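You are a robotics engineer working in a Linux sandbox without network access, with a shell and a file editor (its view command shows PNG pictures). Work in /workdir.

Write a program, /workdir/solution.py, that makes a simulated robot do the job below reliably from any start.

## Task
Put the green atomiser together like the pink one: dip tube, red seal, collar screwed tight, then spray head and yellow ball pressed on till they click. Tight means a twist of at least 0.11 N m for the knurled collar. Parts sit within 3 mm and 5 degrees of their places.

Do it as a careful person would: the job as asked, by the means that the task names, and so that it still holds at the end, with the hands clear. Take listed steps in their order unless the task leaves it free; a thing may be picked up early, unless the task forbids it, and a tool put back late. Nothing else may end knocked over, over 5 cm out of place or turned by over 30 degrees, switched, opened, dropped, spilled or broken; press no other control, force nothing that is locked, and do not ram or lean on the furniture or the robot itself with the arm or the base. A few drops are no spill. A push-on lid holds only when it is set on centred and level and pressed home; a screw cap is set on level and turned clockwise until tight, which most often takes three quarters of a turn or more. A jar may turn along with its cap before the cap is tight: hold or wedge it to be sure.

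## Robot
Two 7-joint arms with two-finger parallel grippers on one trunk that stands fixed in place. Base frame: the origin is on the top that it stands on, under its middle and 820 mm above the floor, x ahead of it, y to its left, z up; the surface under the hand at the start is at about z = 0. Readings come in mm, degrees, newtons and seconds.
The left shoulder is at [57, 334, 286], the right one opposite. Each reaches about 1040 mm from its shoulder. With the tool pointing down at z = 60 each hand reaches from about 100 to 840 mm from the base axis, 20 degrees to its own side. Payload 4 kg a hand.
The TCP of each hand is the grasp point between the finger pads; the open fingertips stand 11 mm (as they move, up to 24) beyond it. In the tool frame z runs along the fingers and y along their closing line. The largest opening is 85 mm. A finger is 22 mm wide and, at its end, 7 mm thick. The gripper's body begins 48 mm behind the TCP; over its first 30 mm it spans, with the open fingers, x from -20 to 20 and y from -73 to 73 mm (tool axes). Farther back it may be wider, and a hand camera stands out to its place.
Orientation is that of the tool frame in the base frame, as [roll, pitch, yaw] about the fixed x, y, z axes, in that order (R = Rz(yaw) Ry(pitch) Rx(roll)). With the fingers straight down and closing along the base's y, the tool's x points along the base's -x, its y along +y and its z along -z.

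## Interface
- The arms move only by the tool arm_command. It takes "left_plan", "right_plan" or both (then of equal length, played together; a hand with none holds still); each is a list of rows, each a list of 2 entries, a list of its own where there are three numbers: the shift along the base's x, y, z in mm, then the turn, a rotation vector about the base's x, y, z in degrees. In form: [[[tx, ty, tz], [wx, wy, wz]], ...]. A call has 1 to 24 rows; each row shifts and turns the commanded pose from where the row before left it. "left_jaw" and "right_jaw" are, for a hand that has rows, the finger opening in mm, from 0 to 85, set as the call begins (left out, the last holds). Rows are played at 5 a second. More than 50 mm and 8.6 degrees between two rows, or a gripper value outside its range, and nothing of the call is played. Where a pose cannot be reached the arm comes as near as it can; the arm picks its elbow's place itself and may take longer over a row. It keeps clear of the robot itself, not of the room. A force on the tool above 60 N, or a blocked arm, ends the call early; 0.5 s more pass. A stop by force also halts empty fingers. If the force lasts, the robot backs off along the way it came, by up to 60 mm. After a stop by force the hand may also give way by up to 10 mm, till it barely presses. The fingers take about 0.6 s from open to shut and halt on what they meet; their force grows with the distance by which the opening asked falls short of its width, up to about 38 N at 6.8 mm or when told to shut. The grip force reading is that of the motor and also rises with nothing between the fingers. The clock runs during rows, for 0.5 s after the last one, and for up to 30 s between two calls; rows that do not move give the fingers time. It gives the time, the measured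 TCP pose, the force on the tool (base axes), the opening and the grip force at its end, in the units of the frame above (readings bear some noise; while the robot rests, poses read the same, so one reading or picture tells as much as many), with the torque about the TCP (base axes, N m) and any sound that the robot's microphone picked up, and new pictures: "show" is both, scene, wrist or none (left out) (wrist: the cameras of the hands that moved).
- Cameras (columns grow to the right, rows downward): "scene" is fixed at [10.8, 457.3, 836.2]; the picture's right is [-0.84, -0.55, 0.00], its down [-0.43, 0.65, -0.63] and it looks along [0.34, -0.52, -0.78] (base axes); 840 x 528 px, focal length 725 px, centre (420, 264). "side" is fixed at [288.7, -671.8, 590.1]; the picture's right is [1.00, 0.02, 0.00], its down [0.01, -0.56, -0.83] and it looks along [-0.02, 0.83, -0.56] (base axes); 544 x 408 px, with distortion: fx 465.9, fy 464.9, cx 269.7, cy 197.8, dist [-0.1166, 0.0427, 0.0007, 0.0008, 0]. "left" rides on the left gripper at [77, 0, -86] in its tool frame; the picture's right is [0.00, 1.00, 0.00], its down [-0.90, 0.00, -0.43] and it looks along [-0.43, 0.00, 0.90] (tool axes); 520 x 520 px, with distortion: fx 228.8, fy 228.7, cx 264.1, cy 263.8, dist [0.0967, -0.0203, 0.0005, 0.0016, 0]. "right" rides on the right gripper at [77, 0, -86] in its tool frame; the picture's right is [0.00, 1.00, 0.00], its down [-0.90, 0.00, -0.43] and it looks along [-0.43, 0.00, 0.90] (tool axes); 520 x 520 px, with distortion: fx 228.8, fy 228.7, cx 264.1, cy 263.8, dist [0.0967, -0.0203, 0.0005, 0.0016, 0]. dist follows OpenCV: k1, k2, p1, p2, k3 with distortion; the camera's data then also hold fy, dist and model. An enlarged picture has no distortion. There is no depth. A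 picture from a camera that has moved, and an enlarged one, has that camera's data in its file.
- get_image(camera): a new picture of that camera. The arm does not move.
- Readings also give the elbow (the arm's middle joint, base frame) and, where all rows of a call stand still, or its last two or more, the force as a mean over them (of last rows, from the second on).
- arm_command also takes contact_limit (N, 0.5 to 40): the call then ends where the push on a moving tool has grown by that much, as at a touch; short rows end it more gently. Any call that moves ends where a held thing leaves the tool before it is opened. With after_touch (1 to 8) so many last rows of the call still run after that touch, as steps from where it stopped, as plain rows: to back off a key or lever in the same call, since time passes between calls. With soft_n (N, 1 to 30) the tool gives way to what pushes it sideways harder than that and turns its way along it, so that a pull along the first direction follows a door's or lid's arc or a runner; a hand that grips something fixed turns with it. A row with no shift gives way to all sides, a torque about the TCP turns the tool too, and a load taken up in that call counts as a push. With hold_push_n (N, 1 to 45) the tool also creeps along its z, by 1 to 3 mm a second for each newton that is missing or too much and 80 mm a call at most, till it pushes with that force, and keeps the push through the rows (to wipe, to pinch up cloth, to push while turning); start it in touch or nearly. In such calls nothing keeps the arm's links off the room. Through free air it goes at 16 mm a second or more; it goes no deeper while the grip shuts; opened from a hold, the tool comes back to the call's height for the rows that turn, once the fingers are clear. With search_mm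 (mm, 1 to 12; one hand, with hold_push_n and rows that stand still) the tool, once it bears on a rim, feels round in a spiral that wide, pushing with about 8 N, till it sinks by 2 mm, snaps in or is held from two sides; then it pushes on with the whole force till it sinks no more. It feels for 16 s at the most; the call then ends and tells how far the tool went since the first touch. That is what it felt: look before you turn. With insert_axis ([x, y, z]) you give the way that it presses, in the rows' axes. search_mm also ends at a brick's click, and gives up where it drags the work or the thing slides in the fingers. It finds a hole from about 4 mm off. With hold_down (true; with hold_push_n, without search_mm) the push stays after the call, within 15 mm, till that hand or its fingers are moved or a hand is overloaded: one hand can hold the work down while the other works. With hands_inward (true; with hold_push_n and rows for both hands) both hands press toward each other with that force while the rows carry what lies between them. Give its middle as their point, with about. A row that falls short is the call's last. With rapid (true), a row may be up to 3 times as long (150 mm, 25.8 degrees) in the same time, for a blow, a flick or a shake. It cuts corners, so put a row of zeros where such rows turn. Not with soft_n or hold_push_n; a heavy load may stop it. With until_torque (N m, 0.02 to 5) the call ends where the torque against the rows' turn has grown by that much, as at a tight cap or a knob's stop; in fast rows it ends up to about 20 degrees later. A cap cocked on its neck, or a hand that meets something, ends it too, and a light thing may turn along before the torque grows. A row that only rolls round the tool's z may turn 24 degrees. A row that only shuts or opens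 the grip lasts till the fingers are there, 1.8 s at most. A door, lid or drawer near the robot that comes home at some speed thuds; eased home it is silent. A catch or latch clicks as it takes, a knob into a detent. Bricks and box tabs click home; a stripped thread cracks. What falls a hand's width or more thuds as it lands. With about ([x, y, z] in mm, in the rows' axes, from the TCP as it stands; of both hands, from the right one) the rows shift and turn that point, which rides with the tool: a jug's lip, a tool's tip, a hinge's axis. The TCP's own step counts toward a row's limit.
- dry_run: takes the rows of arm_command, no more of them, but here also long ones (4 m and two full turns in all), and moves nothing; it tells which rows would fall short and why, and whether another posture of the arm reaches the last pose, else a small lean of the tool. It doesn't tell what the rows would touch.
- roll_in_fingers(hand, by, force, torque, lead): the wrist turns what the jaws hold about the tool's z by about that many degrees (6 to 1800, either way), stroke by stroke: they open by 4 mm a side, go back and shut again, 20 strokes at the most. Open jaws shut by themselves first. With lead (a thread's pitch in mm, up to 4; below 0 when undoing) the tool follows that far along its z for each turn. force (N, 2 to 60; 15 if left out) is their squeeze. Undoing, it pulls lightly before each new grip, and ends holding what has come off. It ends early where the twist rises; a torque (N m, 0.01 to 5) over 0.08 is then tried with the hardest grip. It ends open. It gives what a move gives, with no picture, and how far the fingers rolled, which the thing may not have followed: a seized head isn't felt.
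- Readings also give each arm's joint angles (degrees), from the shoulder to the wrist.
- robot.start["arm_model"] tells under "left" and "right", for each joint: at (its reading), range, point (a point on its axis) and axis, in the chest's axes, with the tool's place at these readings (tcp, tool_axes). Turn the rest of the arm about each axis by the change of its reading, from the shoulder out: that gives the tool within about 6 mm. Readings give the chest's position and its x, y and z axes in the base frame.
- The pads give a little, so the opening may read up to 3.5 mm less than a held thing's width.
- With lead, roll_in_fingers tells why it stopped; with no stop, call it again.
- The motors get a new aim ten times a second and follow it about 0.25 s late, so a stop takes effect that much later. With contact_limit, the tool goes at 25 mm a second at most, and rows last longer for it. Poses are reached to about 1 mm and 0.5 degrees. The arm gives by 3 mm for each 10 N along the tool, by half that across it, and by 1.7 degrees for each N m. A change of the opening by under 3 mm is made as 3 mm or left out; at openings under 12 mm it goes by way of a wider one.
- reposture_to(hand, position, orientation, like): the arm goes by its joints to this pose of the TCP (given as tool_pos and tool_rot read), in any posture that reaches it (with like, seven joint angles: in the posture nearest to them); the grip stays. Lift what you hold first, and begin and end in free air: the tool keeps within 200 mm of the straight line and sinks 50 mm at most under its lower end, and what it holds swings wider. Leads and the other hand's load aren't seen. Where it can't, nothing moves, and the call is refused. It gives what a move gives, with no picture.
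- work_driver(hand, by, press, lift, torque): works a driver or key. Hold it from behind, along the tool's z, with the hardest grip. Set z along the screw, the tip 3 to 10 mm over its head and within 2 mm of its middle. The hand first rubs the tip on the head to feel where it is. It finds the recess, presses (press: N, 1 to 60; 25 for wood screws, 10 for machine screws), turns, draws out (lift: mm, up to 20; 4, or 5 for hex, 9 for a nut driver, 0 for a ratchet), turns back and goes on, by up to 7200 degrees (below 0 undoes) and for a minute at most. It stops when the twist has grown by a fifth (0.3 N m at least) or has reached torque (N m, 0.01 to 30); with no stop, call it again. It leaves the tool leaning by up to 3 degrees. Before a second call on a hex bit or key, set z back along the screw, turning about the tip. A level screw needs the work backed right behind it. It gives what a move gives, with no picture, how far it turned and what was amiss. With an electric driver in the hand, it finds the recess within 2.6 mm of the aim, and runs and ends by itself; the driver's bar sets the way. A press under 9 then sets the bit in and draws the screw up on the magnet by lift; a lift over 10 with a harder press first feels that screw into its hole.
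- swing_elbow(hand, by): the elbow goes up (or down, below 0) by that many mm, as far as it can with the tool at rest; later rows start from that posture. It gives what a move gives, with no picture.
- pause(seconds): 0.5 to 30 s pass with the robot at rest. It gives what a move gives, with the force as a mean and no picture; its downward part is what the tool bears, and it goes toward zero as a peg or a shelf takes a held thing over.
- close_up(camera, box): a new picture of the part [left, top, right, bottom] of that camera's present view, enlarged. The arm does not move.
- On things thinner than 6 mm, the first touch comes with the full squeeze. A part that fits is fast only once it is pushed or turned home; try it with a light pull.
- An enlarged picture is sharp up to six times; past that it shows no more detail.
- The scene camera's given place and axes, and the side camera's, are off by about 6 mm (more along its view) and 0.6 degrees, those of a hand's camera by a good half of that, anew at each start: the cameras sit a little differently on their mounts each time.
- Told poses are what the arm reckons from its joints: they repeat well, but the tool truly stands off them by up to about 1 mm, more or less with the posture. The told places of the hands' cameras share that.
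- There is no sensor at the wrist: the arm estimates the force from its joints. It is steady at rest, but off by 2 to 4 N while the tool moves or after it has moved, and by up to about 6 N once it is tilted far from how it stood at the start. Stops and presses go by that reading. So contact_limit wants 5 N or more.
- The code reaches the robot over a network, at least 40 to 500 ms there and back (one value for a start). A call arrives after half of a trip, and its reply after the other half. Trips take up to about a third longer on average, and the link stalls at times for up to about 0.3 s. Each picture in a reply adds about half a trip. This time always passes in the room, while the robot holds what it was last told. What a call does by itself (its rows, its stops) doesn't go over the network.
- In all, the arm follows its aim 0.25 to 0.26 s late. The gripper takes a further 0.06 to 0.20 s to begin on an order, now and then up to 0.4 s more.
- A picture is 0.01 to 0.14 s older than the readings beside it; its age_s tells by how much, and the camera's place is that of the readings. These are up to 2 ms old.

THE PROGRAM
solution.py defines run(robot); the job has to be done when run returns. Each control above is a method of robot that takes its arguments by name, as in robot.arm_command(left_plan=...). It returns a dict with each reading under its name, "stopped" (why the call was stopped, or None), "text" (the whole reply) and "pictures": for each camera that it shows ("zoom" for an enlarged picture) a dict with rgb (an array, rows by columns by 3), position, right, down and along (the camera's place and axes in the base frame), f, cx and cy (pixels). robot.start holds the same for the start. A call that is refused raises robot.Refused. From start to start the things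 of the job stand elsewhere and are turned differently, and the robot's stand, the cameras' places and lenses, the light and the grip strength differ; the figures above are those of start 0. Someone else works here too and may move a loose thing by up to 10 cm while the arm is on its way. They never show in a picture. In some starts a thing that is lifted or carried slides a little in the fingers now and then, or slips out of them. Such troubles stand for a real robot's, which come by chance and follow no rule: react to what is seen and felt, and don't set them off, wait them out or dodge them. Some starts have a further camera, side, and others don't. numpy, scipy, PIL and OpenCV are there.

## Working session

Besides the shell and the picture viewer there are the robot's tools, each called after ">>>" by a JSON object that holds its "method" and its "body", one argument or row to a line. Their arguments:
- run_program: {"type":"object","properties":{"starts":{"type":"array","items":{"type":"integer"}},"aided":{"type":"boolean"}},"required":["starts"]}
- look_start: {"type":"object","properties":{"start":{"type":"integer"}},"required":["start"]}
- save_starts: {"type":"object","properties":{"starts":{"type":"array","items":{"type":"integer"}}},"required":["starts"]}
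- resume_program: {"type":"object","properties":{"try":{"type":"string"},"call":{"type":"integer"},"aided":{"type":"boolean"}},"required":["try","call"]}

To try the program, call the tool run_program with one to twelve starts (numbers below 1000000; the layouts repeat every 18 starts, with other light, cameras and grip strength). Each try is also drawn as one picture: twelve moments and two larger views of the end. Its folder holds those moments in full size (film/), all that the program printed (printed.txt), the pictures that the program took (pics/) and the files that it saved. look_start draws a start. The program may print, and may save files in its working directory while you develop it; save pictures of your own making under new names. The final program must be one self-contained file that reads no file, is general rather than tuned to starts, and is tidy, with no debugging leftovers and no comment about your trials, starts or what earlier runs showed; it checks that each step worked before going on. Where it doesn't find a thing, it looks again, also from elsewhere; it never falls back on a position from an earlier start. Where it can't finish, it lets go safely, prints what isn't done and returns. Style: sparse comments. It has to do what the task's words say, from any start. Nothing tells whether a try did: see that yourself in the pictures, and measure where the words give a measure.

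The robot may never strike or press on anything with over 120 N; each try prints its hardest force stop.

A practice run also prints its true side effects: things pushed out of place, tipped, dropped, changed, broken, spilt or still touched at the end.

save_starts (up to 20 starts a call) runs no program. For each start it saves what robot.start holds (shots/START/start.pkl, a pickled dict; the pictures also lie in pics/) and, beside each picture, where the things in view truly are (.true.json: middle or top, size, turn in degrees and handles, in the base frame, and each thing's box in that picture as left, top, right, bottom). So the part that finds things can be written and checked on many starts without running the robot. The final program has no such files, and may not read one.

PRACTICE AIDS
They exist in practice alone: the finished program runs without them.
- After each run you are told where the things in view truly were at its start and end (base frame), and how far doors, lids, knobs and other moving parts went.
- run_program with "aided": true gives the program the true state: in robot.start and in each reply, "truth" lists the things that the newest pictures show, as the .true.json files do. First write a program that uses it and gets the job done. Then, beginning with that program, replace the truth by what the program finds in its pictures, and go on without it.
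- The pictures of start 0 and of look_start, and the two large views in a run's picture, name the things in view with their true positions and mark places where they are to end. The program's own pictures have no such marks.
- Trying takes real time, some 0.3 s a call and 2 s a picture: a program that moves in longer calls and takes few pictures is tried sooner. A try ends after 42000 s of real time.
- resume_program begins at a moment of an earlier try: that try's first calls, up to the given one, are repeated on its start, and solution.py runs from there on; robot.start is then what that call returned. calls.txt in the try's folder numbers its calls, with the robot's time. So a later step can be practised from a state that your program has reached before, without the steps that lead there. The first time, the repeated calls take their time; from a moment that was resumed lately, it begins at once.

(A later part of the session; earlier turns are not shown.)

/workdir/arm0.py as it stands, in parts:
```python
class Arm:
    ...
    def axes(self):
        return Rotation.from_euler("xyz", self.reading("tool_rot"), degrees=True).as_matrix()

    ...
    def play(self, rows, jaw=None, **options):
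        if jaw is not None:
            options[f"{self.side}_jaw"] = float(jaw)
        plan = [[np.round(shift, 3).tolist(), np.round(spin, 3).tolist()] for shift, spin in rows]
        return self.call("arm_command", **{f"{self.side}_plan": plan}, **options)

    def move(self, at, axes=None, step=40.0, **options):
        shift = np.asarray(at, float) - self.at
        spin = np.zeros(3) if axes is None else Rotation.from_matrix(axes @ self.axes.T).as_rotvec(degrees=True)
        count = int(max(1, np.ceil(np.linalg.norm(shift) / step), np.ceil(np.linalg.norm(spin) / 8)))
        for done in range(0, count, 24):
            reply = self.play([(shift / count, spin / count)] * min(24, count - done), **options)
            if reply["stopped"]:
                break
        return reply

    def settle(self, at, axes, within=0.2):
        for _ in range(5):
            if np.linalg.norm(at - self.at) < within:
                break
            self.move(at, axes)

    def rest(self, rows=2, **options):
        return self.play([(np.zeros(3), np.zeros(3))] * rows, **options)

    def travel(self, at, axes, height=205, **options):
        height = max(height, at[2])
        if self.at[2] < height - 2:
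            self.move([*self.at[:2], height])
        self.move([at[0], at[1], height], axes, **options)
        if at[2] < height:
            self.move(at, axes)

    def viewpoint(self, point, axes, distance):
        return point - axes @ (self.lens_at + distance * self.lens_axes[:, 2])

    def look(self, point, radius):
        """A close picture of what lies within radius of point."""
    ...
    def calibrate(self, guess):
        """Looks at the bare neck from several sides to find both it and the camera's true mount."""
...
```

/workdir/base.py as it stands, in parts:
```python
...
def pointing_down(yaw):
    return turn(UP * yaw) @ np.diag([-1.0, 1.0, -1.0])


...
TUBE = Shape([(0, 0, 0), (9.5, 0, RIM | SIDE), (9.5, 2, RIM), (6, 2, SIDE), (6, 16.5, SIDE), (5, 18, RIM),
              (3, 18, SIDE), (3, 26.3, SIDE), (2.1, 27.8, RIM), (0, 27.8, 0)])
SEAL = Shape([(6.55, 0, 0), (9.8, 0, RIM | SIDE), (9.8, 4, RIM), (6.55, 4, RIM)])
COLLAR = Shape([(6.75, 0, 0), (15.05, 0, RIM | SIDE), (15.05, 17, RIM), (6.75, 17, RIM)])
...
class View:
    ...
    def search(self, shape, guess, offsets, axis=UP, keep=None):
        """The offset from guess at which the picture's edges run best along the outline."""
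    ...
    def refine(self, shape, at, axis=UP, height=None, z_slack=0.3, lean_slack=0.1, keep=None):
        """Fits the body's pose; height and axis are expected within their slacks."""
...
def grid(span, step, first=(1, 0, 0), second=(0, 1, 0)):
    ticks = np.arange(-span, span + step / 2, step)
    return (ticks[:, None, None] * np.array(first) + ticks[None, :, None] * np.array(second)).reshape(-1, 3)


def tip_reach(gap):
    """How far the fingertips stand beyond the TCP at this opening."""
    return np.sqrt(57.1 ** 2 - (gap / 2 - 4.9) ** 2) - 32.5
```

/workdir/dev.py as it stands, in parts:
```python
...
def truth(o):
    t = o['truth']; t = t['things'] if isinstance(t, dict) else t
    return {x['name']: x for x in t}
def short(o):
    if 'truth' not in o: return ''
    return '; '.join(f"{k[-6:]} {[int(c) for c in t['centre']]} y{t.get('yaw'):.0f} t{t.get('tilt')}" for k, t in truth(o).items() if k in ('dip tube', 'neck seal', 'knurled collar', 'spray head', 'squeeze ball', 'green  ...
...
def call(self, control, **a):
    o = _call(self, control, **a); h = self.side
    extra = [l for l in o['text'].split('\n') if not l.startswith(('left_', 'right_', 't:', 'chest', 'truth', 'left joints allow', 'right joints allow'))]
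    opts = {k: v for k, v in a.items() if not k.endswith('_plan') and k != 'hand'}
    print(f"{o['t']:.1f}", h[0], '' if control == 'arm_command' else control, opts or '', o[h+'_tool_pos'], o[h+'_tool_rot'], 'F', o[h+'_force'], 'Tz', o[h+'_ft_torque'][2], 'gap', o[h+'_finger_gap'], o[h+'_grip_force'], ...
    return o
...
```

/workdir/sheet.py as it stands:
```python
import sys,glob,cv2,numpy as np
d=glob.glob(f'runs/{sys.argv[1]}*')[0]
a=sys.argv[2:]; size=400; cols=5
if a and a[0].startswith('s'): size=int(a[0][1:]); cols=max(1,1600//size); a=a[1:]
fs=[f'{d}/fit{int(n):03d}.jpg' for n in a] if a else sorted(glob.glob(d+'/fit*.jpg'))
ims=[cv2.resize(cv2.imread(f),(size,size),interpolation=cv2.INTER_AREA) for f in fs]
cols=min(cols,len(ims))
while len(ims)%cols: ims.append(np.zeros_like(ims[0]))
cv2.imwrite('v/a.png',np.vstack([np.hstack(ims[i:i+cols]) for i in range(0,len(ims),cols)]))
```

```bash
cd /workdir; cat > lg.sh <<'E'
#!/bin/bash
sed -E 's/\["stopped in[^]]*\]//; s/stopped in row ([0-9]+) \((right|left) hand\): the force on the tool changed.*got/TOUCH\1/; s/\[-?1(79|80)\.[0-9], (-?[0-9.]+), (-?[0-9.]+)\]/y\3/; s/ \| .*//; s/, /,/g; s/  +/ /g' runs/$1*/printed.txt
E
chmod +x lg.sh; ./lg.sh 005 | grep -v "^cal" | sed -n '22,112p' | cut -c1-170; python3 sheet.py 005 s320 $(seq 6 23)
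```

```text
27.1 r [333.6,168.7,98.7] y-149.9 F [0.9,-1.4,0.2] Tz 0.07 gap 26.5 0.0 
27.8 r [333.5,168.6,98.6] y-150.4 F [1.4,-0.9,0.1] Tz 0.13 gap 26.5 0.0 
28.6 r [334.5,168.2,98.8] y-149.9 F [1.6,-0.6,0.2] Tz 0.07 gap 26.5 0.1 
29.5 r {'right_jaw': 0.0} [334.5,168.2,98.7] y-149.9 F [1.6,-0.5,0.3] Tz 0.08 gap 11.9 39.1 
30.5 r [334.5,168.2,98.7] y-149.9 F [1.7,-0.5,0.3] Tz 0.07 gap 11.9 39.2 
off [ 0.31 0.57 28.73]
 fit v7 TUBE [335.1 168.97 68. ] tool [-0.96 0.2 30.7 ] lean [0.84 0.11] sup 0.47
32.6 r [334.1,168.8,160.9] y-149.9 F [0.7,-1.2,-0.5] Tz -0.17 gap 11.9 39.0 
 fit v8 TUBE [335.3 170.34 129.23] tool [-1.92 0.51 31.67] lean [ 0.02 -0.34] sup 0.34
 TRUTH p tube [333,169,118] y-89 t0; k seal [307,243,26] y-89 t0; collar [222,217,21] y-89 t0; y head [273,-137,26] y-89 t0; e ball [230,-212,36] y-89 t0; bottle [282,-52
33.8 r [333.7,169.0,195.0] y-149.9 F [3.2,-0.1,-0.1] Tz 0.05 gap 11.9 39.0 
35.5 r [283.4,-52.9,195.3] y-150.0 F [-0.3,-0.9,1.4] Tz -0.03 gap 11.9 39.4 
36.3 r [284.3,-52.3,178.5] y-150.0 F [1.2,-1.2,1.2] Tz 0.12 gap 11.9 38.6 
37.0 r [284.3,-52.8,178.7] y-150.0 F [0.5,-0.5,1.1] Tz 0.03 gap 11.9 38.4 
37.8 r [283.4,-52.2,178.6] y-150.0 F [0.7,-1.0,0.0] Tz 0.01 gap 11.9 39.2 
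38.5 r [284.3,-52.5,178.7] y-150.0 F [0.4,-0.1,0.9] Tz -0.03 gap 11.9 38.5 
39.5 r [283.8,-52.3,178.6] y-150.0 F [0.8,1.4,0.4] Tz 0.04 gap 11.9 39.4 
40.2 r [283.2,-52.2,178.6] y-150.0 F [-0.1,1.3,0.7] Tz -0.01 gap 11.9 38.5 
 fit v9 TUBE [286.89 -49.09 144.45] tool [-4.69 0.68 34.16] lean [ 0.22 -1.05] sup 0.41
 fit v10 NECK [283.1 -52.15 85.99] tool [ 0.22 -0.39 92.61] lean [-0. -0.] sup 0.89
42.0 r {'contact_limit': 6} [284.7,-52.7,160.1] y-150.0 F [-0.1,-1.4,-1.3] Tz 0.12 gap 11.9 38.8 
43.9 r {'contact_limit': 6} [283.3,-52.6,126.0] y-150.0 F [0.5,-0.6,1.3] Tz 0.11 gap 11.9 38.8 
44.8 r [284.0,-52.3,125.4] y-150.0 F [0.6,0.4,0.2] Tz 0.04 gap 11.9 38.7 
45.6 r [283.5,-52.5,124.4] y-150.0 F [1.2,-0.6,1.0] Tz 0.08 gap 11.9 38.7 
46.3 r [283.7,-52.6,124.6] y-150.0 F [0.9,-0.3,-1.1] Tz 0.0 gap 11.9 38.8 
48.3 r {'contact_limit': 6} [284.0,-52.1,114.5] y-150.0 F [-0.3,-1.1,-1.5] Tz -0.08 gap 11.9 39.1 TOUCH6 
49.5 r [284.0,-52.2,114.5] y-150.0 F [-0.3,-1.2,-1.7] Tz -0.06 gap 11.9 39.2 
 fit v11 TUBE [280.55 -53.41 80.75] tool [ 3.66 0.5 33.75] lean [0.49 0.43] sup 0.47
 TRUTH p tube [283,-52,72] y-89 t0; k seal [307,243,26] y-89 t0; collar [222,217,21] y-89 t0; y head [273,-137,26] y-89 t0; e ball [230,-212,36] y-89 t0; bottle [282,-52,
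51.0 r {'right_jaw': 26.0} [283.8,-52.3,114.7] y-150.0 F [1.3,-0.6,-0.1] Tz -0.07 gap 25.5 0.1 
51.8 r [283.6,-53.1,155.0] y-150.0 F [0.0,-0.6,-0.3] Tz -0.08 gap 25.5 0.1 
 TRUTH p tube [283,-53,72] y-89 t0; k seal [307,243,26] y-89 t0; collar [222,217,21] y-89 t0; y head [273,-137,26] y-89 t0; e ball [230,-212,36] y-89 t0; bottle [282,-52,
52.7 r [297.7,-43.0,138.5] y-150.0 F [0.8,-1.2,0.6] Tz 0.19 gap 25.5 0.1 
 fit v12 TUBE [283.62 -52.7 85.95] tool [16.86 -1.18 52.61] lean [-0.01 -0.01] sup 0.74
 fit v12 TUBE [283.61 -52.71 85.98] tool [16.87 -1.18 52.58] lean [-0. -0.] sup 0.74
53.7 r [298.0,-43.3,171.3] y-150.0 F [-1.2,-0.3,1.1] Tz -0.03 gap 25.5 0.1 
55.9 r [320.7,251.9,168.3] y-150.0 F [-0.6,-0.5,-0.7] Tz -0.01 gap 25.5 0.2 
57.0 r [322.3,252.8,66.5] y-150.1 F [0.3,0.2,1.2] Tz 0.02 gap 25.5 0.1 
 fit v13 SEAL [307.67 243.21 23.91] tool [17.46 -0.88 42.59] lean [-0.04 -0.04] sup 0.99
 fit v13 SEAL [307.65 243.19 23.98] tool [17.49 -0.88 42.53] lean [0. 0.] sup 0.99
58.6 r {'right_jaw': 34.0} [306.9,242.5,57.7] y-150.0 F [-0.4,-0.7,-0.5] Tz 0.09 gap 34.3 0.0 
59.5 r {'contact_limit': 8} [307.1,242.7,50.9] y-150.0 F [1.1,-1.6,-1.1] Tz 0.14 gap 34.3 0.1 
60.3 r [307.8,244.0,48.3] y-150.0 F [-1.3,-0.9,-0.1] Tz 0.05 gap 34.3 0.1 
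61.1 r [307.6,242.9,46.9] y-150.0 F [-0.3,0.2,0.1] Tz 0.04 gap 34.3 0.1 
61.8 r [307.8,243.1,48.3] y-150.0 F [-0.2,0.4,-0.4] Tz 0.07 gap 34.3 0.2 
62.6 r [308.1,243.0,48.5] y-150.0 F [-0.1,-0.6,-1.7] Tz 0.12 gap 34.3 0.2 
63.3 r [307.2,243.8,47.7] y-150.0 F [-0.5,-0.1,-0.3] Tz 0.06 gap 34.3 0.0 
64.5 r {'right_jaw': 0.0} [307.2,243.8,47.6] y-150.0 F [-0.4,-0.1,-0.3] Tz 0.06 gap 19.7 38.4 
65.5 r [307.2,243.8,47.7] y-150.0 F [-0.3,-0.1,-0.4] Tz 0.06 gap 19.7 38.6 
off [-0.16 -0.67 23.72]
 fit v14 SEAL [307.39 243.71 24.24] tool [-0.2 -0.09 23.46] lean [ 1.32 -2.35] sup 0.82
66.6 r [306.9,243.8,67.5] y-150.0 F [0.9,0.0,1.1] Tz -0.01 gap 19.7 39.0 
 fit v15 SEAL [307.26 243.91 44. ] tool [-0.45 -0. 23.5 ] lean [ 1.16 -2.48] sup 0.85
 TRUTH p tube [283,-53,72] y-89 t0; k seal [306,244,47] y-89 t3; collar [222,217,21] y-89 t0; y head [273,-137,26] y-89 t0; e ball [230,-212,36] y-89 t0
68.1 r [306.2,243.8,170.5] y-150.0 F [1.0,-2.0,0.8] Tz -0.03 gap 19.7 38.9 
70.3 r [283.6,-52.4,169.4] y-150.0 F [0.1,-0.1,0.2] Tz 0.0 gap 19.7 38.6 
71.0 r [283.6,-52.8,144.1] y-149.9 F [0.4,-1.4,2.0] Tz 0.05 gap 19.7 38.8 
71.8 r [283.1,-51.0,141.5] y-149.9 F [-0.2,-1.6,0.5] Tz 0.05 gap 19.7 39.1 
72.5 r [283.4,-53.1,141.1] y-149.9 F [0.2,-1.2,0.6] Tz 0.06 gap 19.7 38.9 
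73.3 r [282.7,-51.6,142.1] y-149.9 F [0.1,-1.7,-0.1] Tz 0.03 gap 19.7 38.4 
74.1 r [283.9,-52.2,142.1] y-150.5 F [-0.4,-1.2,0.0] Tz -0.01 gap 19.7 39.5 
74.8 r [282.4,-52.7,141.4] y-150.0 F [-1.2,-0.3,0.2] Tz 0.02 gap 19.7 39.4 
 fit v16 SEAL [282.73 -52.3 117.89] tool [-0.44 0.19 23.51] lean [ 1.12 -2.59] sup 0.84
76.2 r {'contact_limit': 6} [282.8,-52.2,130.8] y-150.0 F [0.8,-2.1,0.9] Tz 0.14 gap 19.7 38.7 
76.9 r [283.4,-52.6,129.4] y-150.0 F [0.4,-1.9,0.3] Tz 0.1 gap 19.7 38.7 
77.7 r [283.4,-51.7,129.7] y-149.9 F [0.2,-1.8,0.9] Tz -0.05 gap 19.7 38.8 
78.5 r [283.4,-51.8,129.9] y-150.0 F [0.1,-1.7,1.0] Tz -0.01 gap 19.7 38.9 
79.2 r [283.1,-52.7,129.7] y-150.0 F [-0.7,-0.6,0.2] Tz 0.01 gap 19.7 38.4 
80.0 r [281.8,-52.2,129.7] y-149.9 F [-0.6,-0.6,0.9] Tz -0.01 gap 19.7 39.1 
81.6 r {'contact_limit': 6} [283.2,-51.5,125.0] y-150.0 F [1.1,0.3,1.7] Tz 0.08 gap 19.7 38.6 TOUCH5 
82.8 r [282.8,-52.2,124.9] y-150.0 F [0.6,0.8,1.2] Tz 0.03 gap 19.7 39.4 
 fit v17 SEAL [283.23 -52.16 101.7 ] tool [-0.51 -0.06 23.2 ] lean [ 1.38 -2.12] sup 0.79
 TRUTH p tube [282,-53,72] y-89 t0; k seal [282,-52,104] y-89 t3; collar [222,217,21] y-89 t0; y head [273,-137,26] y-89 t0; e ball [230,-212,36] y-89 t0; bottle [282,-52
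84.3 r {'right_jaw': 32.0} [282.8,-52.1,124.9] y-149.9 F [0.7,0.8,1.0] Tz 0.02 gap 32.3 0.0 
85.2 r [282.7,-51.9,165.1] y-150.0 F [0.9,-2.0,-0.9] Tz -0.07 gap 32.3 0.0 
 TRUTH p tube [282,-51,72] y-89 t0; k seal [282,-51,104] y-88 t3; collar [222,217,21] y-89 t0; y head [273,-137,26] y-89 t0; e ball [230,-212,36] y-89 t0; bottle [282,-52
86.2 r [297.9,-43.5,129.3] y-149.9 F [0.7,-2.2,1.2] Tz 0.08 gap 32.3 0.0 
86.9 r [297.8,-43.8,129.4] y-149.9 F [0.5,-2.2,1.2] Tz 0.08 gap 32.3 0.1 
 fit v18 SEAL [279.1 -55.14 87.51] tool [21.94 -0.44 41.85] lean [-0.46 0.13] sup 0.52
 fit v18 SEAL [278.93 -55.22 87.98] tool [22.13 -0.42 41.38] lean [-0. -0.] sup 0.51
88.1 r [298.3,-44.9,171.2] y-150.0 F [-0.7,-0.2,0.1] Tz -0.04 gap 32.3 0.0 
90.8 r [235.9,226.0,170.4] y-150.0 F [1.1,0.1,0.1] Tz 0.02 gap 32.3 0.1 
92.8 r [235.9,226.8,58.8] y-149.9 F [0.8,0.4,0.3] Tz -0.06 gap 32.3 0.1 
 fit v19 COLLAR [223.51 217.21 11.26] tool [15.61 -2.08 47.51] lean [-0.07 -0.2 ] sup 0.90
 fit v19 COLLAR [223.32 217.05 11.66] tool [15.85 -2.13 47.12] lean [0.01 0. ] sup 0.86
94.3 r {'right_jaw': 44.0} [223.6,217.1,57.7] y-149.9 F [2.3,-0.9,1.1] Tz -0.08 gap 44.5 0.1 
95.5 r {'contact_limit': 8} [223.3,216.6,40.9] y-149.9 F [-1.5,-0.7,-1.1] Tz 0.02 gap 44.5 0.1 
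96.3 r [223.5,217.7,38.9] y-150.4 F [-0.4,-0.5,0.2] Tz 0.02 gap 44.5 0.1 
97.0 r [222.5,216.9,38.8] y-149.9 F [-0.2,-1.5,-1.0] Tz -0.11 gap 44.5 0.1 
97.8 r [223.7,216.8,37.8] y-149.9 F [-0.4,-1.0,-1.0] Tz -0.06 gap 44.5 0.1 
98.6 r [222.9,217.1,38.7] y-149.9 F [0.9,0.3,1.1] Tz -0.1 gap 44.5 0.1 
```

View /workdir/v/a.png

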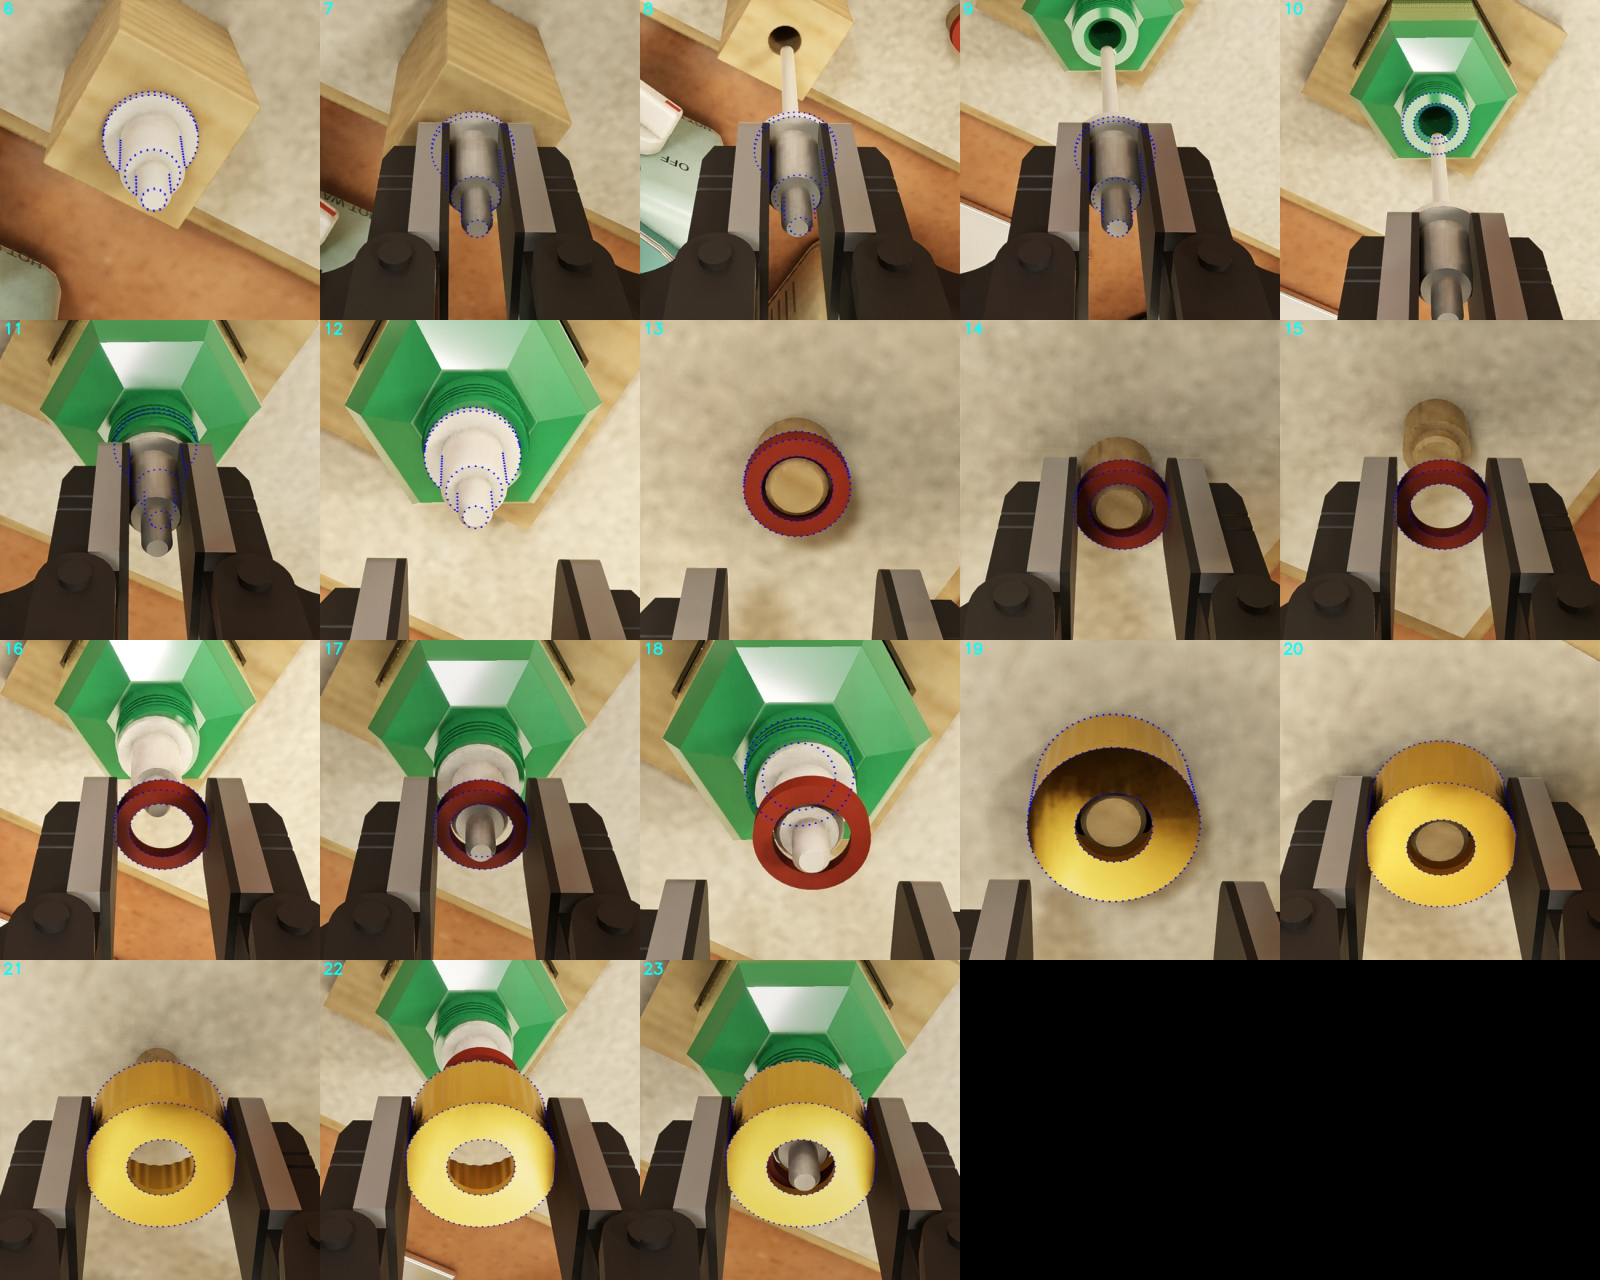

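```bash
cd /workdir; cat > exp2.py <<'E'

def run(robot):
    state = dict(robot.start)
    Arm.call = _call
    L, R = Arm(robot, 'left', state), Arm(robot, 'right', state)
    A = pointing_down(30)
    R.move([283, -52, 240], A)
    def seq(name, rows, n, **k):
        p0 = R.at; out = []; tot = np.zeros(3)
        for i in range(n):
            sg = 1 if i % 2 == 0 else -1
            o = R.play([(np.array(r, float) * (sg if k.get('alt', True) else 1), np.zeros(3)) for r in rows], **{a: b for a, b in k.items() if a != 'alt'})
            tot += np.sum(rows, 0) * (sg if k.get('alt', True) else 1)
            out.append(R.at - p0 - tot)
        print(name, k, ' '.join(str(np.round(x, 1).tolist()).replace(' ', '') for x in out), 'sd', np.std(out, 0))
    seq('zero', [[0, 0, 0]], 4)
    seq('tiny', [[0, 0, 0.01]], 8)
    seq('0.2', [[0, 0, 0.2]], 8)
    seq('0.5x', [[0.5, 0, 0]], 8)
    seq('2', [[0, 0, 2]], 10)
    seq('2+rest', [[0, 0, 2], [0, 0, 0], [0, 0, 0]], 10)
    seq('10', [[0, 0, 2]] * 5, 10)
    seq('10 lim', [[0, 0, 2]] * 5, 10, contact_limit=8)
    seq('10 soft', [[0, 0, 2]] * 5, 10, soft_n=5)
    for i in range(4):
        p = R.at; o = R.rest(4, hold_push_n=5); print('push', R.at - p, o['text'].split('\n')[0][:200], o['t'])
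        R.move(p)
E
cat base.py arm0.py dev.py exp2.py > solution.py
```

```text
(no output)
```

>>> {"method": "run_program", "body": {
  "starts": [8]
}}

```text
start 8: the program ran to its end; ended at 97 s after 87 calls; force stops 0; side effects: none; picture: runs/006_start8/film.png
truly, at the start (base frame, mm): dip tube middle [333.0, 169.0, 56.0], turned -89.0 degrees; neck seal middle [307.0, 243.0, 26.0], turned -89.0 degrees; knurled collar middle [222.0, 217.0, 21.0], turned -89.0 degrees; spray head middle [273.0, -137.0, 26.0], turned -89.0 degrees; squeeze ball middle [230.0, -212.0, 36.0], turned -89.0 degrees; wax warmer plug middle [630.0, 209.0, 260.0], turned -89.0 degrees; make-up lamp switch middle [635.0, -80.0, 375.0], turned to 50.0 degrees (shut 0.0, open 50.0); nail lamp button middle [524.0, -118.0, 109.0], slid to -0.0 (shut 0.0, open 3.0); toothbrush charger plug middle [638.0, -190.0, 260.0], turned -89.0 degrees; nail lamp plug middle [634.0, 10.0, 260.0], turned -89.0 degrees; roller heater lid middle [494.0, 372.0, 102.0], turned to -0.0 degrees (shut 0.0, open 95.0); wax heat dial middle [401.0, 145.0, 40.0], turned to 0.0 degrees (shut 0.0, open 140.0); finished pink atomiser middle [335.0, -206.0, 92.0], turned -89.0 degrees; green atomiser bottle middle [282.0, -52.0, 49.0], turned -89.0 degrees; wax warmer middle [489.0, 147.0, 38.0], turned -89.0 degrees; roller heater switch middle [425.0, 296.0, 28.0], turned to -0.0 degrees (shut 0.0, open 50.0)
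truly, at the end (base frame, mm): dip tube middle [333.0, 169.0, 56.0], turned -89.0 degrees; neck seal middle [307.0, 243.0, 26.0], turned -89.0 degrees; knurled collar middle [222.0, 217.0, 21.0], turned -89.0 degrees; spray head middle [273.0, -137.0, 26.0], turned -89.0 degrees; squeeze ball middle [230.0, -212.0, 36.0], turned -89.0 degrees; green atomiser bottle middle [282.0, -52.0, 49.0], turned -89.0 degrees; wax warmer plug middle [630.0, 209.0, 260.0], turned -89.0 degrees; finished pink atomiser middle [335.0, -206.0, 92.0], turned -89.0 degrees; atomiser work board middle [276.0, 18.0, 35.0], turned -89.0 degrees; nail lamp button middle [524.0, -118.0, 109.0], slid to -0.0 (shut 0.0, open 3.0); wax heat dial middle [401.0, 145.0, 40.0], turned to 0.0 degrees (shut 0.0, open 140.0); nail lamp middle [503.0, -63.0, 53.0], turned -89.0 degrees; nail lamp plug middle [634.0, 10.0, 260.0], turned -89.0 degrees; roller heater lid middle [494.0, 372.0, 102.0], turned to -0.0 degrees (shut 0.0, open 95.0); wax warmer middle [489.0, 147.0, 38.0], turned -89.0 degrees; roller heater switch middle [425.0, 296.0, 28.0], turned to -0.0 degrees (shut 0.0, open 50.0)
truly, parts that move: make-up lamp switch turns from 0 (shut) to 50 (open) degrees: 50 at the start, 50 to 50 on the way, 50 at the end; nail lamp button slides from 0 (shut) to 3 (open) mm: -0 at the start, -0 to -0 on the way, -0 at the end; roller heater lid turns from 0 (shut) to 95 (open) degrees: -0 at the start, -0 to -0 on the way, -0 at the end; wax heat dial turns from 0 (shut) to 140 (open) degrees: 0 at the start, 0 to 0 on the way, 0 at the end; roller heater switch turns from 0 (shut) to 50 (open) degrees: -0 at the start, -0 to -0 on the way, -0 at the end
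zero {} [0.0,0.0,-0.1] [0.0,0.0,-0.1] [0.0,0.0,-0.1] [0.0,0.0,-0.1] sd [0. 0. 0.]
tiny {} [0.0,0.0,-0.0] [0.0,0.0,0.0] [0.0,0.0,-0.0] [0.0,0.0,0.0] [0.0,0.0,-0.0] [0.0,0.0,0.0] [0.0,0.0,-0.0] [0.0,0.0,0.0] sd [0.   0.   0.01]
0.2 {} [0.0,0.0,-0.2] [0.0,0.0,0.0] [0.0,0.0,-0.2] [0.0,0.0,0.0] [0.0,0.0,-0.2] [0.0,0.0,0.0] [0.0,0.0,-0.2] [0.0,0.0,0.0] sd [0.  0.  0.1]
0.5x {} [-0.5,0.0,0.0] [0.0,0.0,0.0] [-0.5,0.0,0.0] [0.0,0.0,0.0] [-0.5,0.0,0.0] [0.0,0.0,0.0] [-0.5,0.0,0.0] [0.0,0.0,0.0] sd [0.25 0.   0.  ]
2 {} [0.0,0.1,-0.1] [-0.2,0.1,-0.1] [-0.1,0.1,0.2] [-0.2,0.0,-0.4] [0.0,0.2,-0.3] [0.0,-0.1,-0.5] [0.0,0.0,-0.4] [0.2,-0.1,0.3] [0.3,0.2,0.2] [0.1,0.1,0.1] sd [0.15 0.1  0.28]
2+rest {} [0.3,-0.3,0.2] [0.0,-0.2,0.0] [0.1,-0.1,0.1] [0.2,0.0,-0.4] [0.3,0.2,-0.4] [0.2,0.2,0.1] [0.3,0.3,0.2] [0.3,0.3,0.0] [0.4,0.2,0.0] [0.4,0.4,-0.1] sd [0.12 0.22 0.21]
10 {} [-0.1,-0.7,0.3] [-0.1,-0.2,-0.2] [0.2,-0.6,-0.3] [-0.6,0.0,-0.3] [-0.8,-0.4,0.1] [-0.3,0.0,0.1] [-0.7,-0.3,-0.4] [-0.5,0.0,0.2] [-0.7,-0.3,-0.1] [-0.2,0.2,-0.3] sd [0.31 0.27 0.23]
10 lim {'contact_limit': 8} [-0.4,-0.5,-0.1] [-0.5,-1.0,0.4] [-0.5,-1.0,-0.3] [-0.2,-0.3,-0.2] [-0.5,-0.5,0.3] [-0.3,0.1,0.0] [-0.5,-0.5,-0.3] [-0.2,-0.1,0.4] [-0.6,-0.4,0.4] [-0.4,-0.1,0.5] sd [0.13 0.34 0.3 ]
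10 soft {'soft_n': 5} [-0.3,-0.6,-0.5] [0.1,0.1,-0.2] [-0.2,-0.7,-0.6] [0.0,0.1,-0.4] [0.8,0.1,0.3] [0.1,-0.8,-0.4] [0.4,-0.9,0.2] [0.5,-0.4,-0.9] [0.3,-0.9,-0.6] [0.6,-0.1,-0.1] sd [0.33 0.4  0.35]
push [-0.3 -0.4 -4. ] t: 90.1 90.1
push [-0.1  0.  -8.1] t: 92.3 92.3
push [-0.1  0.  -9.5] t: 94.4 94.4
push [ 0.  -0.3 -8.4] t: 96.5 96.5
```

```bash
cd /workdir; python3 - <<'E'
s=open('arm0.py').read()
s=s.replace("""        count = int(max(1, np.ceil(np.linalg.norm(shift)""","""        if np.linalg.norm(spin) < 0.7:
            spin = np.zeros(3)
        count = int(max(1, np.ceil(np.linalg.norm(shift)""")
a=s.index("    def settle"); b=s.index("    def rest")
s=s[:a]+'''    def lower(self, offset, goal, limit=10):
        """Brings the tool point at offset down to goal, ever slower, steering it back on line at each step."""
        while True:
            miss = goal - self.at - self.axes @ offset
            drop = -miss[2]
            if drop < 0.8:
                return True
            miss[2] = -(drop - 4 if drop > 6 else drop / 2 if drop > 3.2 else max(drop, 1.5))
            if self.move(self.at + miss, step=4, contact_limit=limit)["stopped"]:
                return False

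'''+s[b:]
open('arm0.py','w').write(s)
s=open('dev.py').read()
s=s.replace("'right joints allow'))]","'right joints allow', 'stopped in row'))]").replace("o['stopped'] or ''","(o['stopped'] or '')[:150].replace('the force on the tool changed by as much as was asked; the commanded pose now lies on the row', 'TOUCH').split('TOUCH')[0]")
open('dev.py','w').write(s)
E
cat > expc.py <<'E'

def setup(robot):
    global tr, L, R
    state = dict(robot.start)
    L, R = Arm(robot, 'left', state), Arm(robot, 'right', state)
    def tr(c='right'): print('   TRUTH', short(robot.get_image(camera=c)))
def locate(arm, shape, guess, axes, dist=140, height=170):
    arm.travel(arm.viewpoint(guess + [0, 0, shape.height / 2], axes, dist), axes, height)
    v = arm.look(guess + [0, 0, shape.height / 2], 32)
    at, s = v.search(shape, guess, grid(6, .25))
    v.refine(shape, at, z_slack=5, lean_slack=5)
    return v.refine(shape, at).at
def pick(arm, shape, at, axes, tip, width, jaw=0):
    g = np.array([at[0], at[1], at[2] + tip + tip_reach(width)])
    arm.move(g + [0, 0, max(shape.height - tip + 5, 10)], axes, **{'jaw': width + 14})
    arm.lower(np.zeros(3), g)
    arm.rest(1, jaw=jaw); arm.rest(2)
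    return (at - arm.at) @ arm.axes
def held(arm, shape, off):
    p = arm.at + arm.axes @ off
    v = arm.look(p + [0, 0, shape.height / 2 - 8], 36)
    at, s = v.search(shape, p, grid(4, .25, arm.axes[:, 0], arm.axes[:, 2]))
    f = v.refine(shape, at, z_slack=3, lean_slack=3)
    return (f.at - arm.at) @ arm.axes
E
cat > exp1.py <<'E'

def run(robot):
    setup(robot)
    T = {k: np.array(t['centre'], float) for k, t in truth(robot.start).items()}
    R.move([350, -520, 320], pointing_down(0))
    neckL = L.calibrate(T['green atomiser bottle'] + [0, 0, 37])
    L.travel(np.array([350, 520, 320.]), pointing_down(0), 300)
    R.move([300, -50, 300], pointing_down(0))
    neck = R.calibrate(T['green atomiser bottle'] + [0, 0, 37])
    A = pointing_down(30)
    at = locate(R, TUBE, np.r_[T['dip tube'][:2], 70], A)
    off = pick(R, TUBE, at, A, 4, 12); print('off', off)
    R.move(R.at + [0, 0, 62], step=10)
    goal = neck - A @ off
    R.travel(goal + [0, 0, 64], A, 195)
    o = robot.get_image(camera='scene')
    R.lower(off, neck + [0, 0, 56]); R.lower(off, neck + [0, 0, 10]); R.lower(off, neck + [0, 0, -2])
    R.rest(2, jaw=26)
    R.move(R.at + [0, 0, 40])
    top = locate(R, TUBE, neck, A, height=130)
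    at = locate(R, SEAL, np.r_[T['neck seal'][:2], 24], A)
    off = pick(R, SEAL, at, A, -1.8, 20); print('off', off)
    R.move(R.at + [0, 0, 20], step=10)
    goal = top + [0, 0, 2] - A @ off
    R.travel(goal + [0, 0, 32], A, 170)
    off = held(R, SEAL, off)
    R.lower(off, top + [0, 0, 19]); R.lower(off, top + [0, 0, 14]); R.lower(off, top + [0, 0, 0])
    R.rest(3); held(R, SEAL, off); tr()
    R.rest(2, jaw=32)
    R.move(R.at + [0, 0, 40]); tr()
    locate(R, SEAL, top + [0, 0, 2], A, height=130)
    top = locate(R, TUBE, neck, A, height=130)
    at = locate(R, COLLAR, np.r_[T['knurled collar'][:2], 12], A)
    off = pick(R, COLLAR, at, A, 3, 30); print('off', off)
    R.move(R.at + [0, 0, 25], step=10)
    goal = neck - A @ off
    R.travel(goal + [0, 0, 35], A, 170)
    off = held(R, COLLAR, off)
    R.lower(off, (neck + top) / 2 + [0, 0, 4]); R.lower(off, (neck + top) / 2 + [0, 0, -1]); R.lower(off, (neck + top) / 2 + [0, 0, -12])
    R.rest(3); held(R, COLLAR, off); tr()
    print('STATE', dict(mR=R.mount.tolist(), mL=L.mount.tolist(), neck=neck.tolist(), neckL=neckL.tolist(), off=off.tolist()))
E
cat base.py arm0.py dev.py expc.py exp1.py > solution.py
```

```text
(no output)
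```

>>> {"method": "run_program", "body": {
  "starts": [8],
  "aided": true
}}

```text
start 8: the program ran to its end; ended at 147 s after 134 calls; force stops 0; side effects: atomiser collar is still touched; picture: runs/007_start8/film.png
truly, at the start (base frame, mm): dip tube middle [333.0, 169.0, 56.0], turned -89.0 degrees; neck seal middle [307.0, 243.0, 26.0], turned -89.0 degrees; knurled collar middle [222.0, 217.0, 21.0], turned -89.0 degrees; spray head middle [273.0, -137.0, 26.0], turned -89.0 degrees; squeeze ball middle [230.0, -212.0, 36.0], turned -89.0 degrees; wax warmer plug middle [630.0, 209.0, 260.0], turned -89.0 degrees; make-up lamp switch middle [635.0, -80.0, 375.0], turned to 50.0 degrees (shut 0.0, open 50.0); nail lamp button middle [524.0, -118.0, 109.0], slid to -0.0 (shut 0.0, open 3.0); toothbrush charger plug middle [638.0, -190.0, 260.0], turned -89.0 degrees; nail lamp plug middle [634.0, 10.0, 260.0], turned -89.0 degrees; roller heater lid middle [494.0, 372.0, 102.0], turned to -0.0 degrees (shut 0.0, open 95.0); wax heat dial middle [401.0, 145.0, 40.0], turned to 0.0 degrees (shut 0.0, open 140.0); finished pink atomiser middle [335.0, -206.0, 92.0], turned -89.0 degrees; green atomiser bottle middle [282.0, -52.0, 49.0], turned -89.0 degrees; wax warmer middle [489.0, 147.0, 38.0], turned -89.0 degrees; roller heater switch middle [425.0, 296.0, 28.0], turned to -0.0 degrees (shut 0.0, open 50.0)
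truly, at the end (base frame, mm): dip tube middle [283.0, -53.0, 72.0], turned -85.0 degrees; neck seal middle [282.0, -53.0, 90.0], turned -83.0 degrees; knurled collar middle [282.0, -52.0, 92.0], turned -89.0 degrees; spray head middle [273.0, -137.0, 26.0], turned -89.0 degrees; squeeze ball middle [230.0, -212.0, 36.0], turned -89.0 degrees; green atomiser bottle middle [282.0, -52.0, 49.0], turned -89.0 degrees; atomiser work board middle [276.0, 18.0, 35.0], turned -89.0 degrees; finished pink atomiser middle [335.0, -206.0, 92.0], turned -89.0 degrees; wax heat dial middle [401.0, 145.0, 40.0], turned to 0.0 degrees (shut 0.0, open 140.0); nail lamp button middle [524.0, -118.0, 109.0], slid to -0.0 (shut 0.0, open 3.0); nail lamp middle [503.0, -63.0, 53.0], turned -89.0 degrees; ultrasonic cleaner lid middle [471.0, 617.0, 99.0], turned to -0.0 degrees (shut 0.0, open 100.0); hair dryer plug middle [624.0, 519.0, 260.0], turned -89.0 degrees; hair dryer switch middle [321.0, 417.0, 48.0], turned to -0.0 degrees (shut 0.0, open 50.0); wax warmer middle [489.0, 147.0, 38.0], turned -89.0 degrees; hot roller middle [327.0, 474.0, 30.0], turned 91.0 degrees
truly, parts that move: make-up lamp switch turns from 0 (shut) to 50 (open) degrees: 50 at the start, 50 to 50 on the way, 50 at the end; nail lamp button slides from 0 (shut) to 3 (open) mm: -0 at the start, -0 to -0 on the way, -0 at the end; roller heater lid turns from 0 (shut) to 95 (open) degrees: -0 at the start, -0 to -0 on the way, -0 at the end; wax heat dial turns from 0 (shut) to 140 (open) degrees: 0 at the start, 0 to 0 on the way, 0 at the end; roller heater switch turns from 0 (shut) to 50 (open) degrees: -0 at the start, -0 to -0 on the way, -0 at the end; lavender oil bottle pump slides from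 0 (shut) to 14 (open) mm: -0 at the start, -0 to -0 on the way, -0 at the end; oil diffuser lid turns from 0 (shut) to 100 (open) degrees: -0 at the start, -0 to -0 on the way, -0 at the end; diffuser button slides from 0 (shut) to 3 (open) mm: -0 at the start, -0 to -0 on the way, -0 at the end
F [-0.5, -0.9, -1.0] Tz 0.2 gap 44.5 0.0  
131.2 r  {'contact_limit': 10} [222.9, 217.7, 38.7] [180.0, -0.1, -149.9] F [0.7, -1.1, -1.3] Tz 0.08 gap 44.5 0.1  
132.8 r  {'right_jaw': 0.0} [222.8, 217.6, 38.7] [180.0, 0.0, -149.9] F [0.7, -0.7, -1.1] Tz 0.08 gap 29.9 38.0  
133.8 r   [222.9, 217.6, 38.7] [180.0, 0.0, -149.9] F [0.8, -0.7, -1.1] Tz 0.1 gap 29.9 38.5  
off [ 0.06 -0.17 26.98]
135.0 r   [222.8, 217.6, 63.9] [180.0, 0.0, -149.9] F [0.0, -0.7, -0.3] Tz -0.02 gap 29.9 38.7  
136.1 r   [222.8, 217.6, 169.9] [-179.8, -0.2, -149.9] F [0.2, -0.1, -0.2] Tz -0.05 gap 29.9 38.8  
138.1 r   [282.9, -52.9, 169.4] [-180.0, -0.2, -149.9] F [3.0, -1.5, -1.1] Tz 0.0 gap 29.9 39.0  
138.8 r   [283.3, -51.2, 147.8] [-179.9, -0.2, -149.9] F [0.1, 1.2, 0.9] Tz 0.06 gap 29.9 38.9  
   fit v19 COLLAR [283.6  -51.51 120.64] tool [-0.2  -0.37 27.16] lean [-0.47 -0.27] sup 0.89
141.0 r  {'contact_limit': 10} [282.5, -51.3, 121.1] [-179.9, -0.2, -149.9] F [0.0, -1.6, 0.0] Tz 0.12 gap 29.9 38.6  
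141.8 r  {'contact_limit': 10} [282.8, -52.5, 119.4] [-179.9, -0.3, -149.9] F [-0.3, -0.7, -0.2] Tz 0.12 gap 29.9 38.8  
142.5 r  {'contact_limit': 10} [283.3, -51.2, 117.3] [-179.9, -0.2, -149.9] F [0.0, 0.0, 1.3] Tz 0.05 gap 29.9 38.8  
143.3 r  {'contact_limit': 10} [281.8, -51.7, 115.1] [-179.9, -0.2, -149.9] F [0.1, 0.5, 1.2] Tz 0.0 gap 29.9 38.6  
144.0 r  {'contact_limit': 10} [283.4, -51.8, 111.3] [-179.9, -0.2, -149.9] F [-0.8, 0.5, -0.6] Tz 0.14 gap 29.9 38.3  
145.3 r  {'contact_limit': 10} [283.1, -51.9, 110.5] [-179.9, -0.1, -149.9] F [-1.2, -0.4, 0.6] Tz 0.06 gap 29.9 38.5 stopped in row 2 (right hand):  
146.4 r   [283.2, -51.9, 110.5] [-179.9, -0.2, -149.9] F [-1.3, -0.5, 0.8] Tz 0.08 gap 29.9 38.8  
   fit v20 COLLAR [283.22 -51.94  83.12] tool [-0.09  0.01 27.38] lean [-0.27 -0.31] sup 0.83
   TRUTH p tube [283, -53, 72] y-85 t0; k seal [282, -53, 90] y-83 t0; collar [282, -52, 92] y-89 t0; y head [273, -137, 26] y-89 t0; e ball [230, -212, 36] y-89 t0; bottle [282, -52, 49] y-89 t0
STATE {'mR': [0.237549413291114, -4.198826966048809, -1.0818319980234734, -0.19749219423976014, -0.34940250908272197, -0.05783636116647385], 'mL': [3.3381080441005526, -0.2770568031928981, 0.13494554161262215, -0.060829453236722904, -0.29045141945234576, -0.13280666028204413], 'neck': [283.21002715827564, -52.04399105767216, 85.9952270553058], 'neckL': [282.4041071279226, -52.27953828427941, 85.9961379770519], 'off': [-0.19991841156778326, -0.3704553766128251, 27.161321248510365]}
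```

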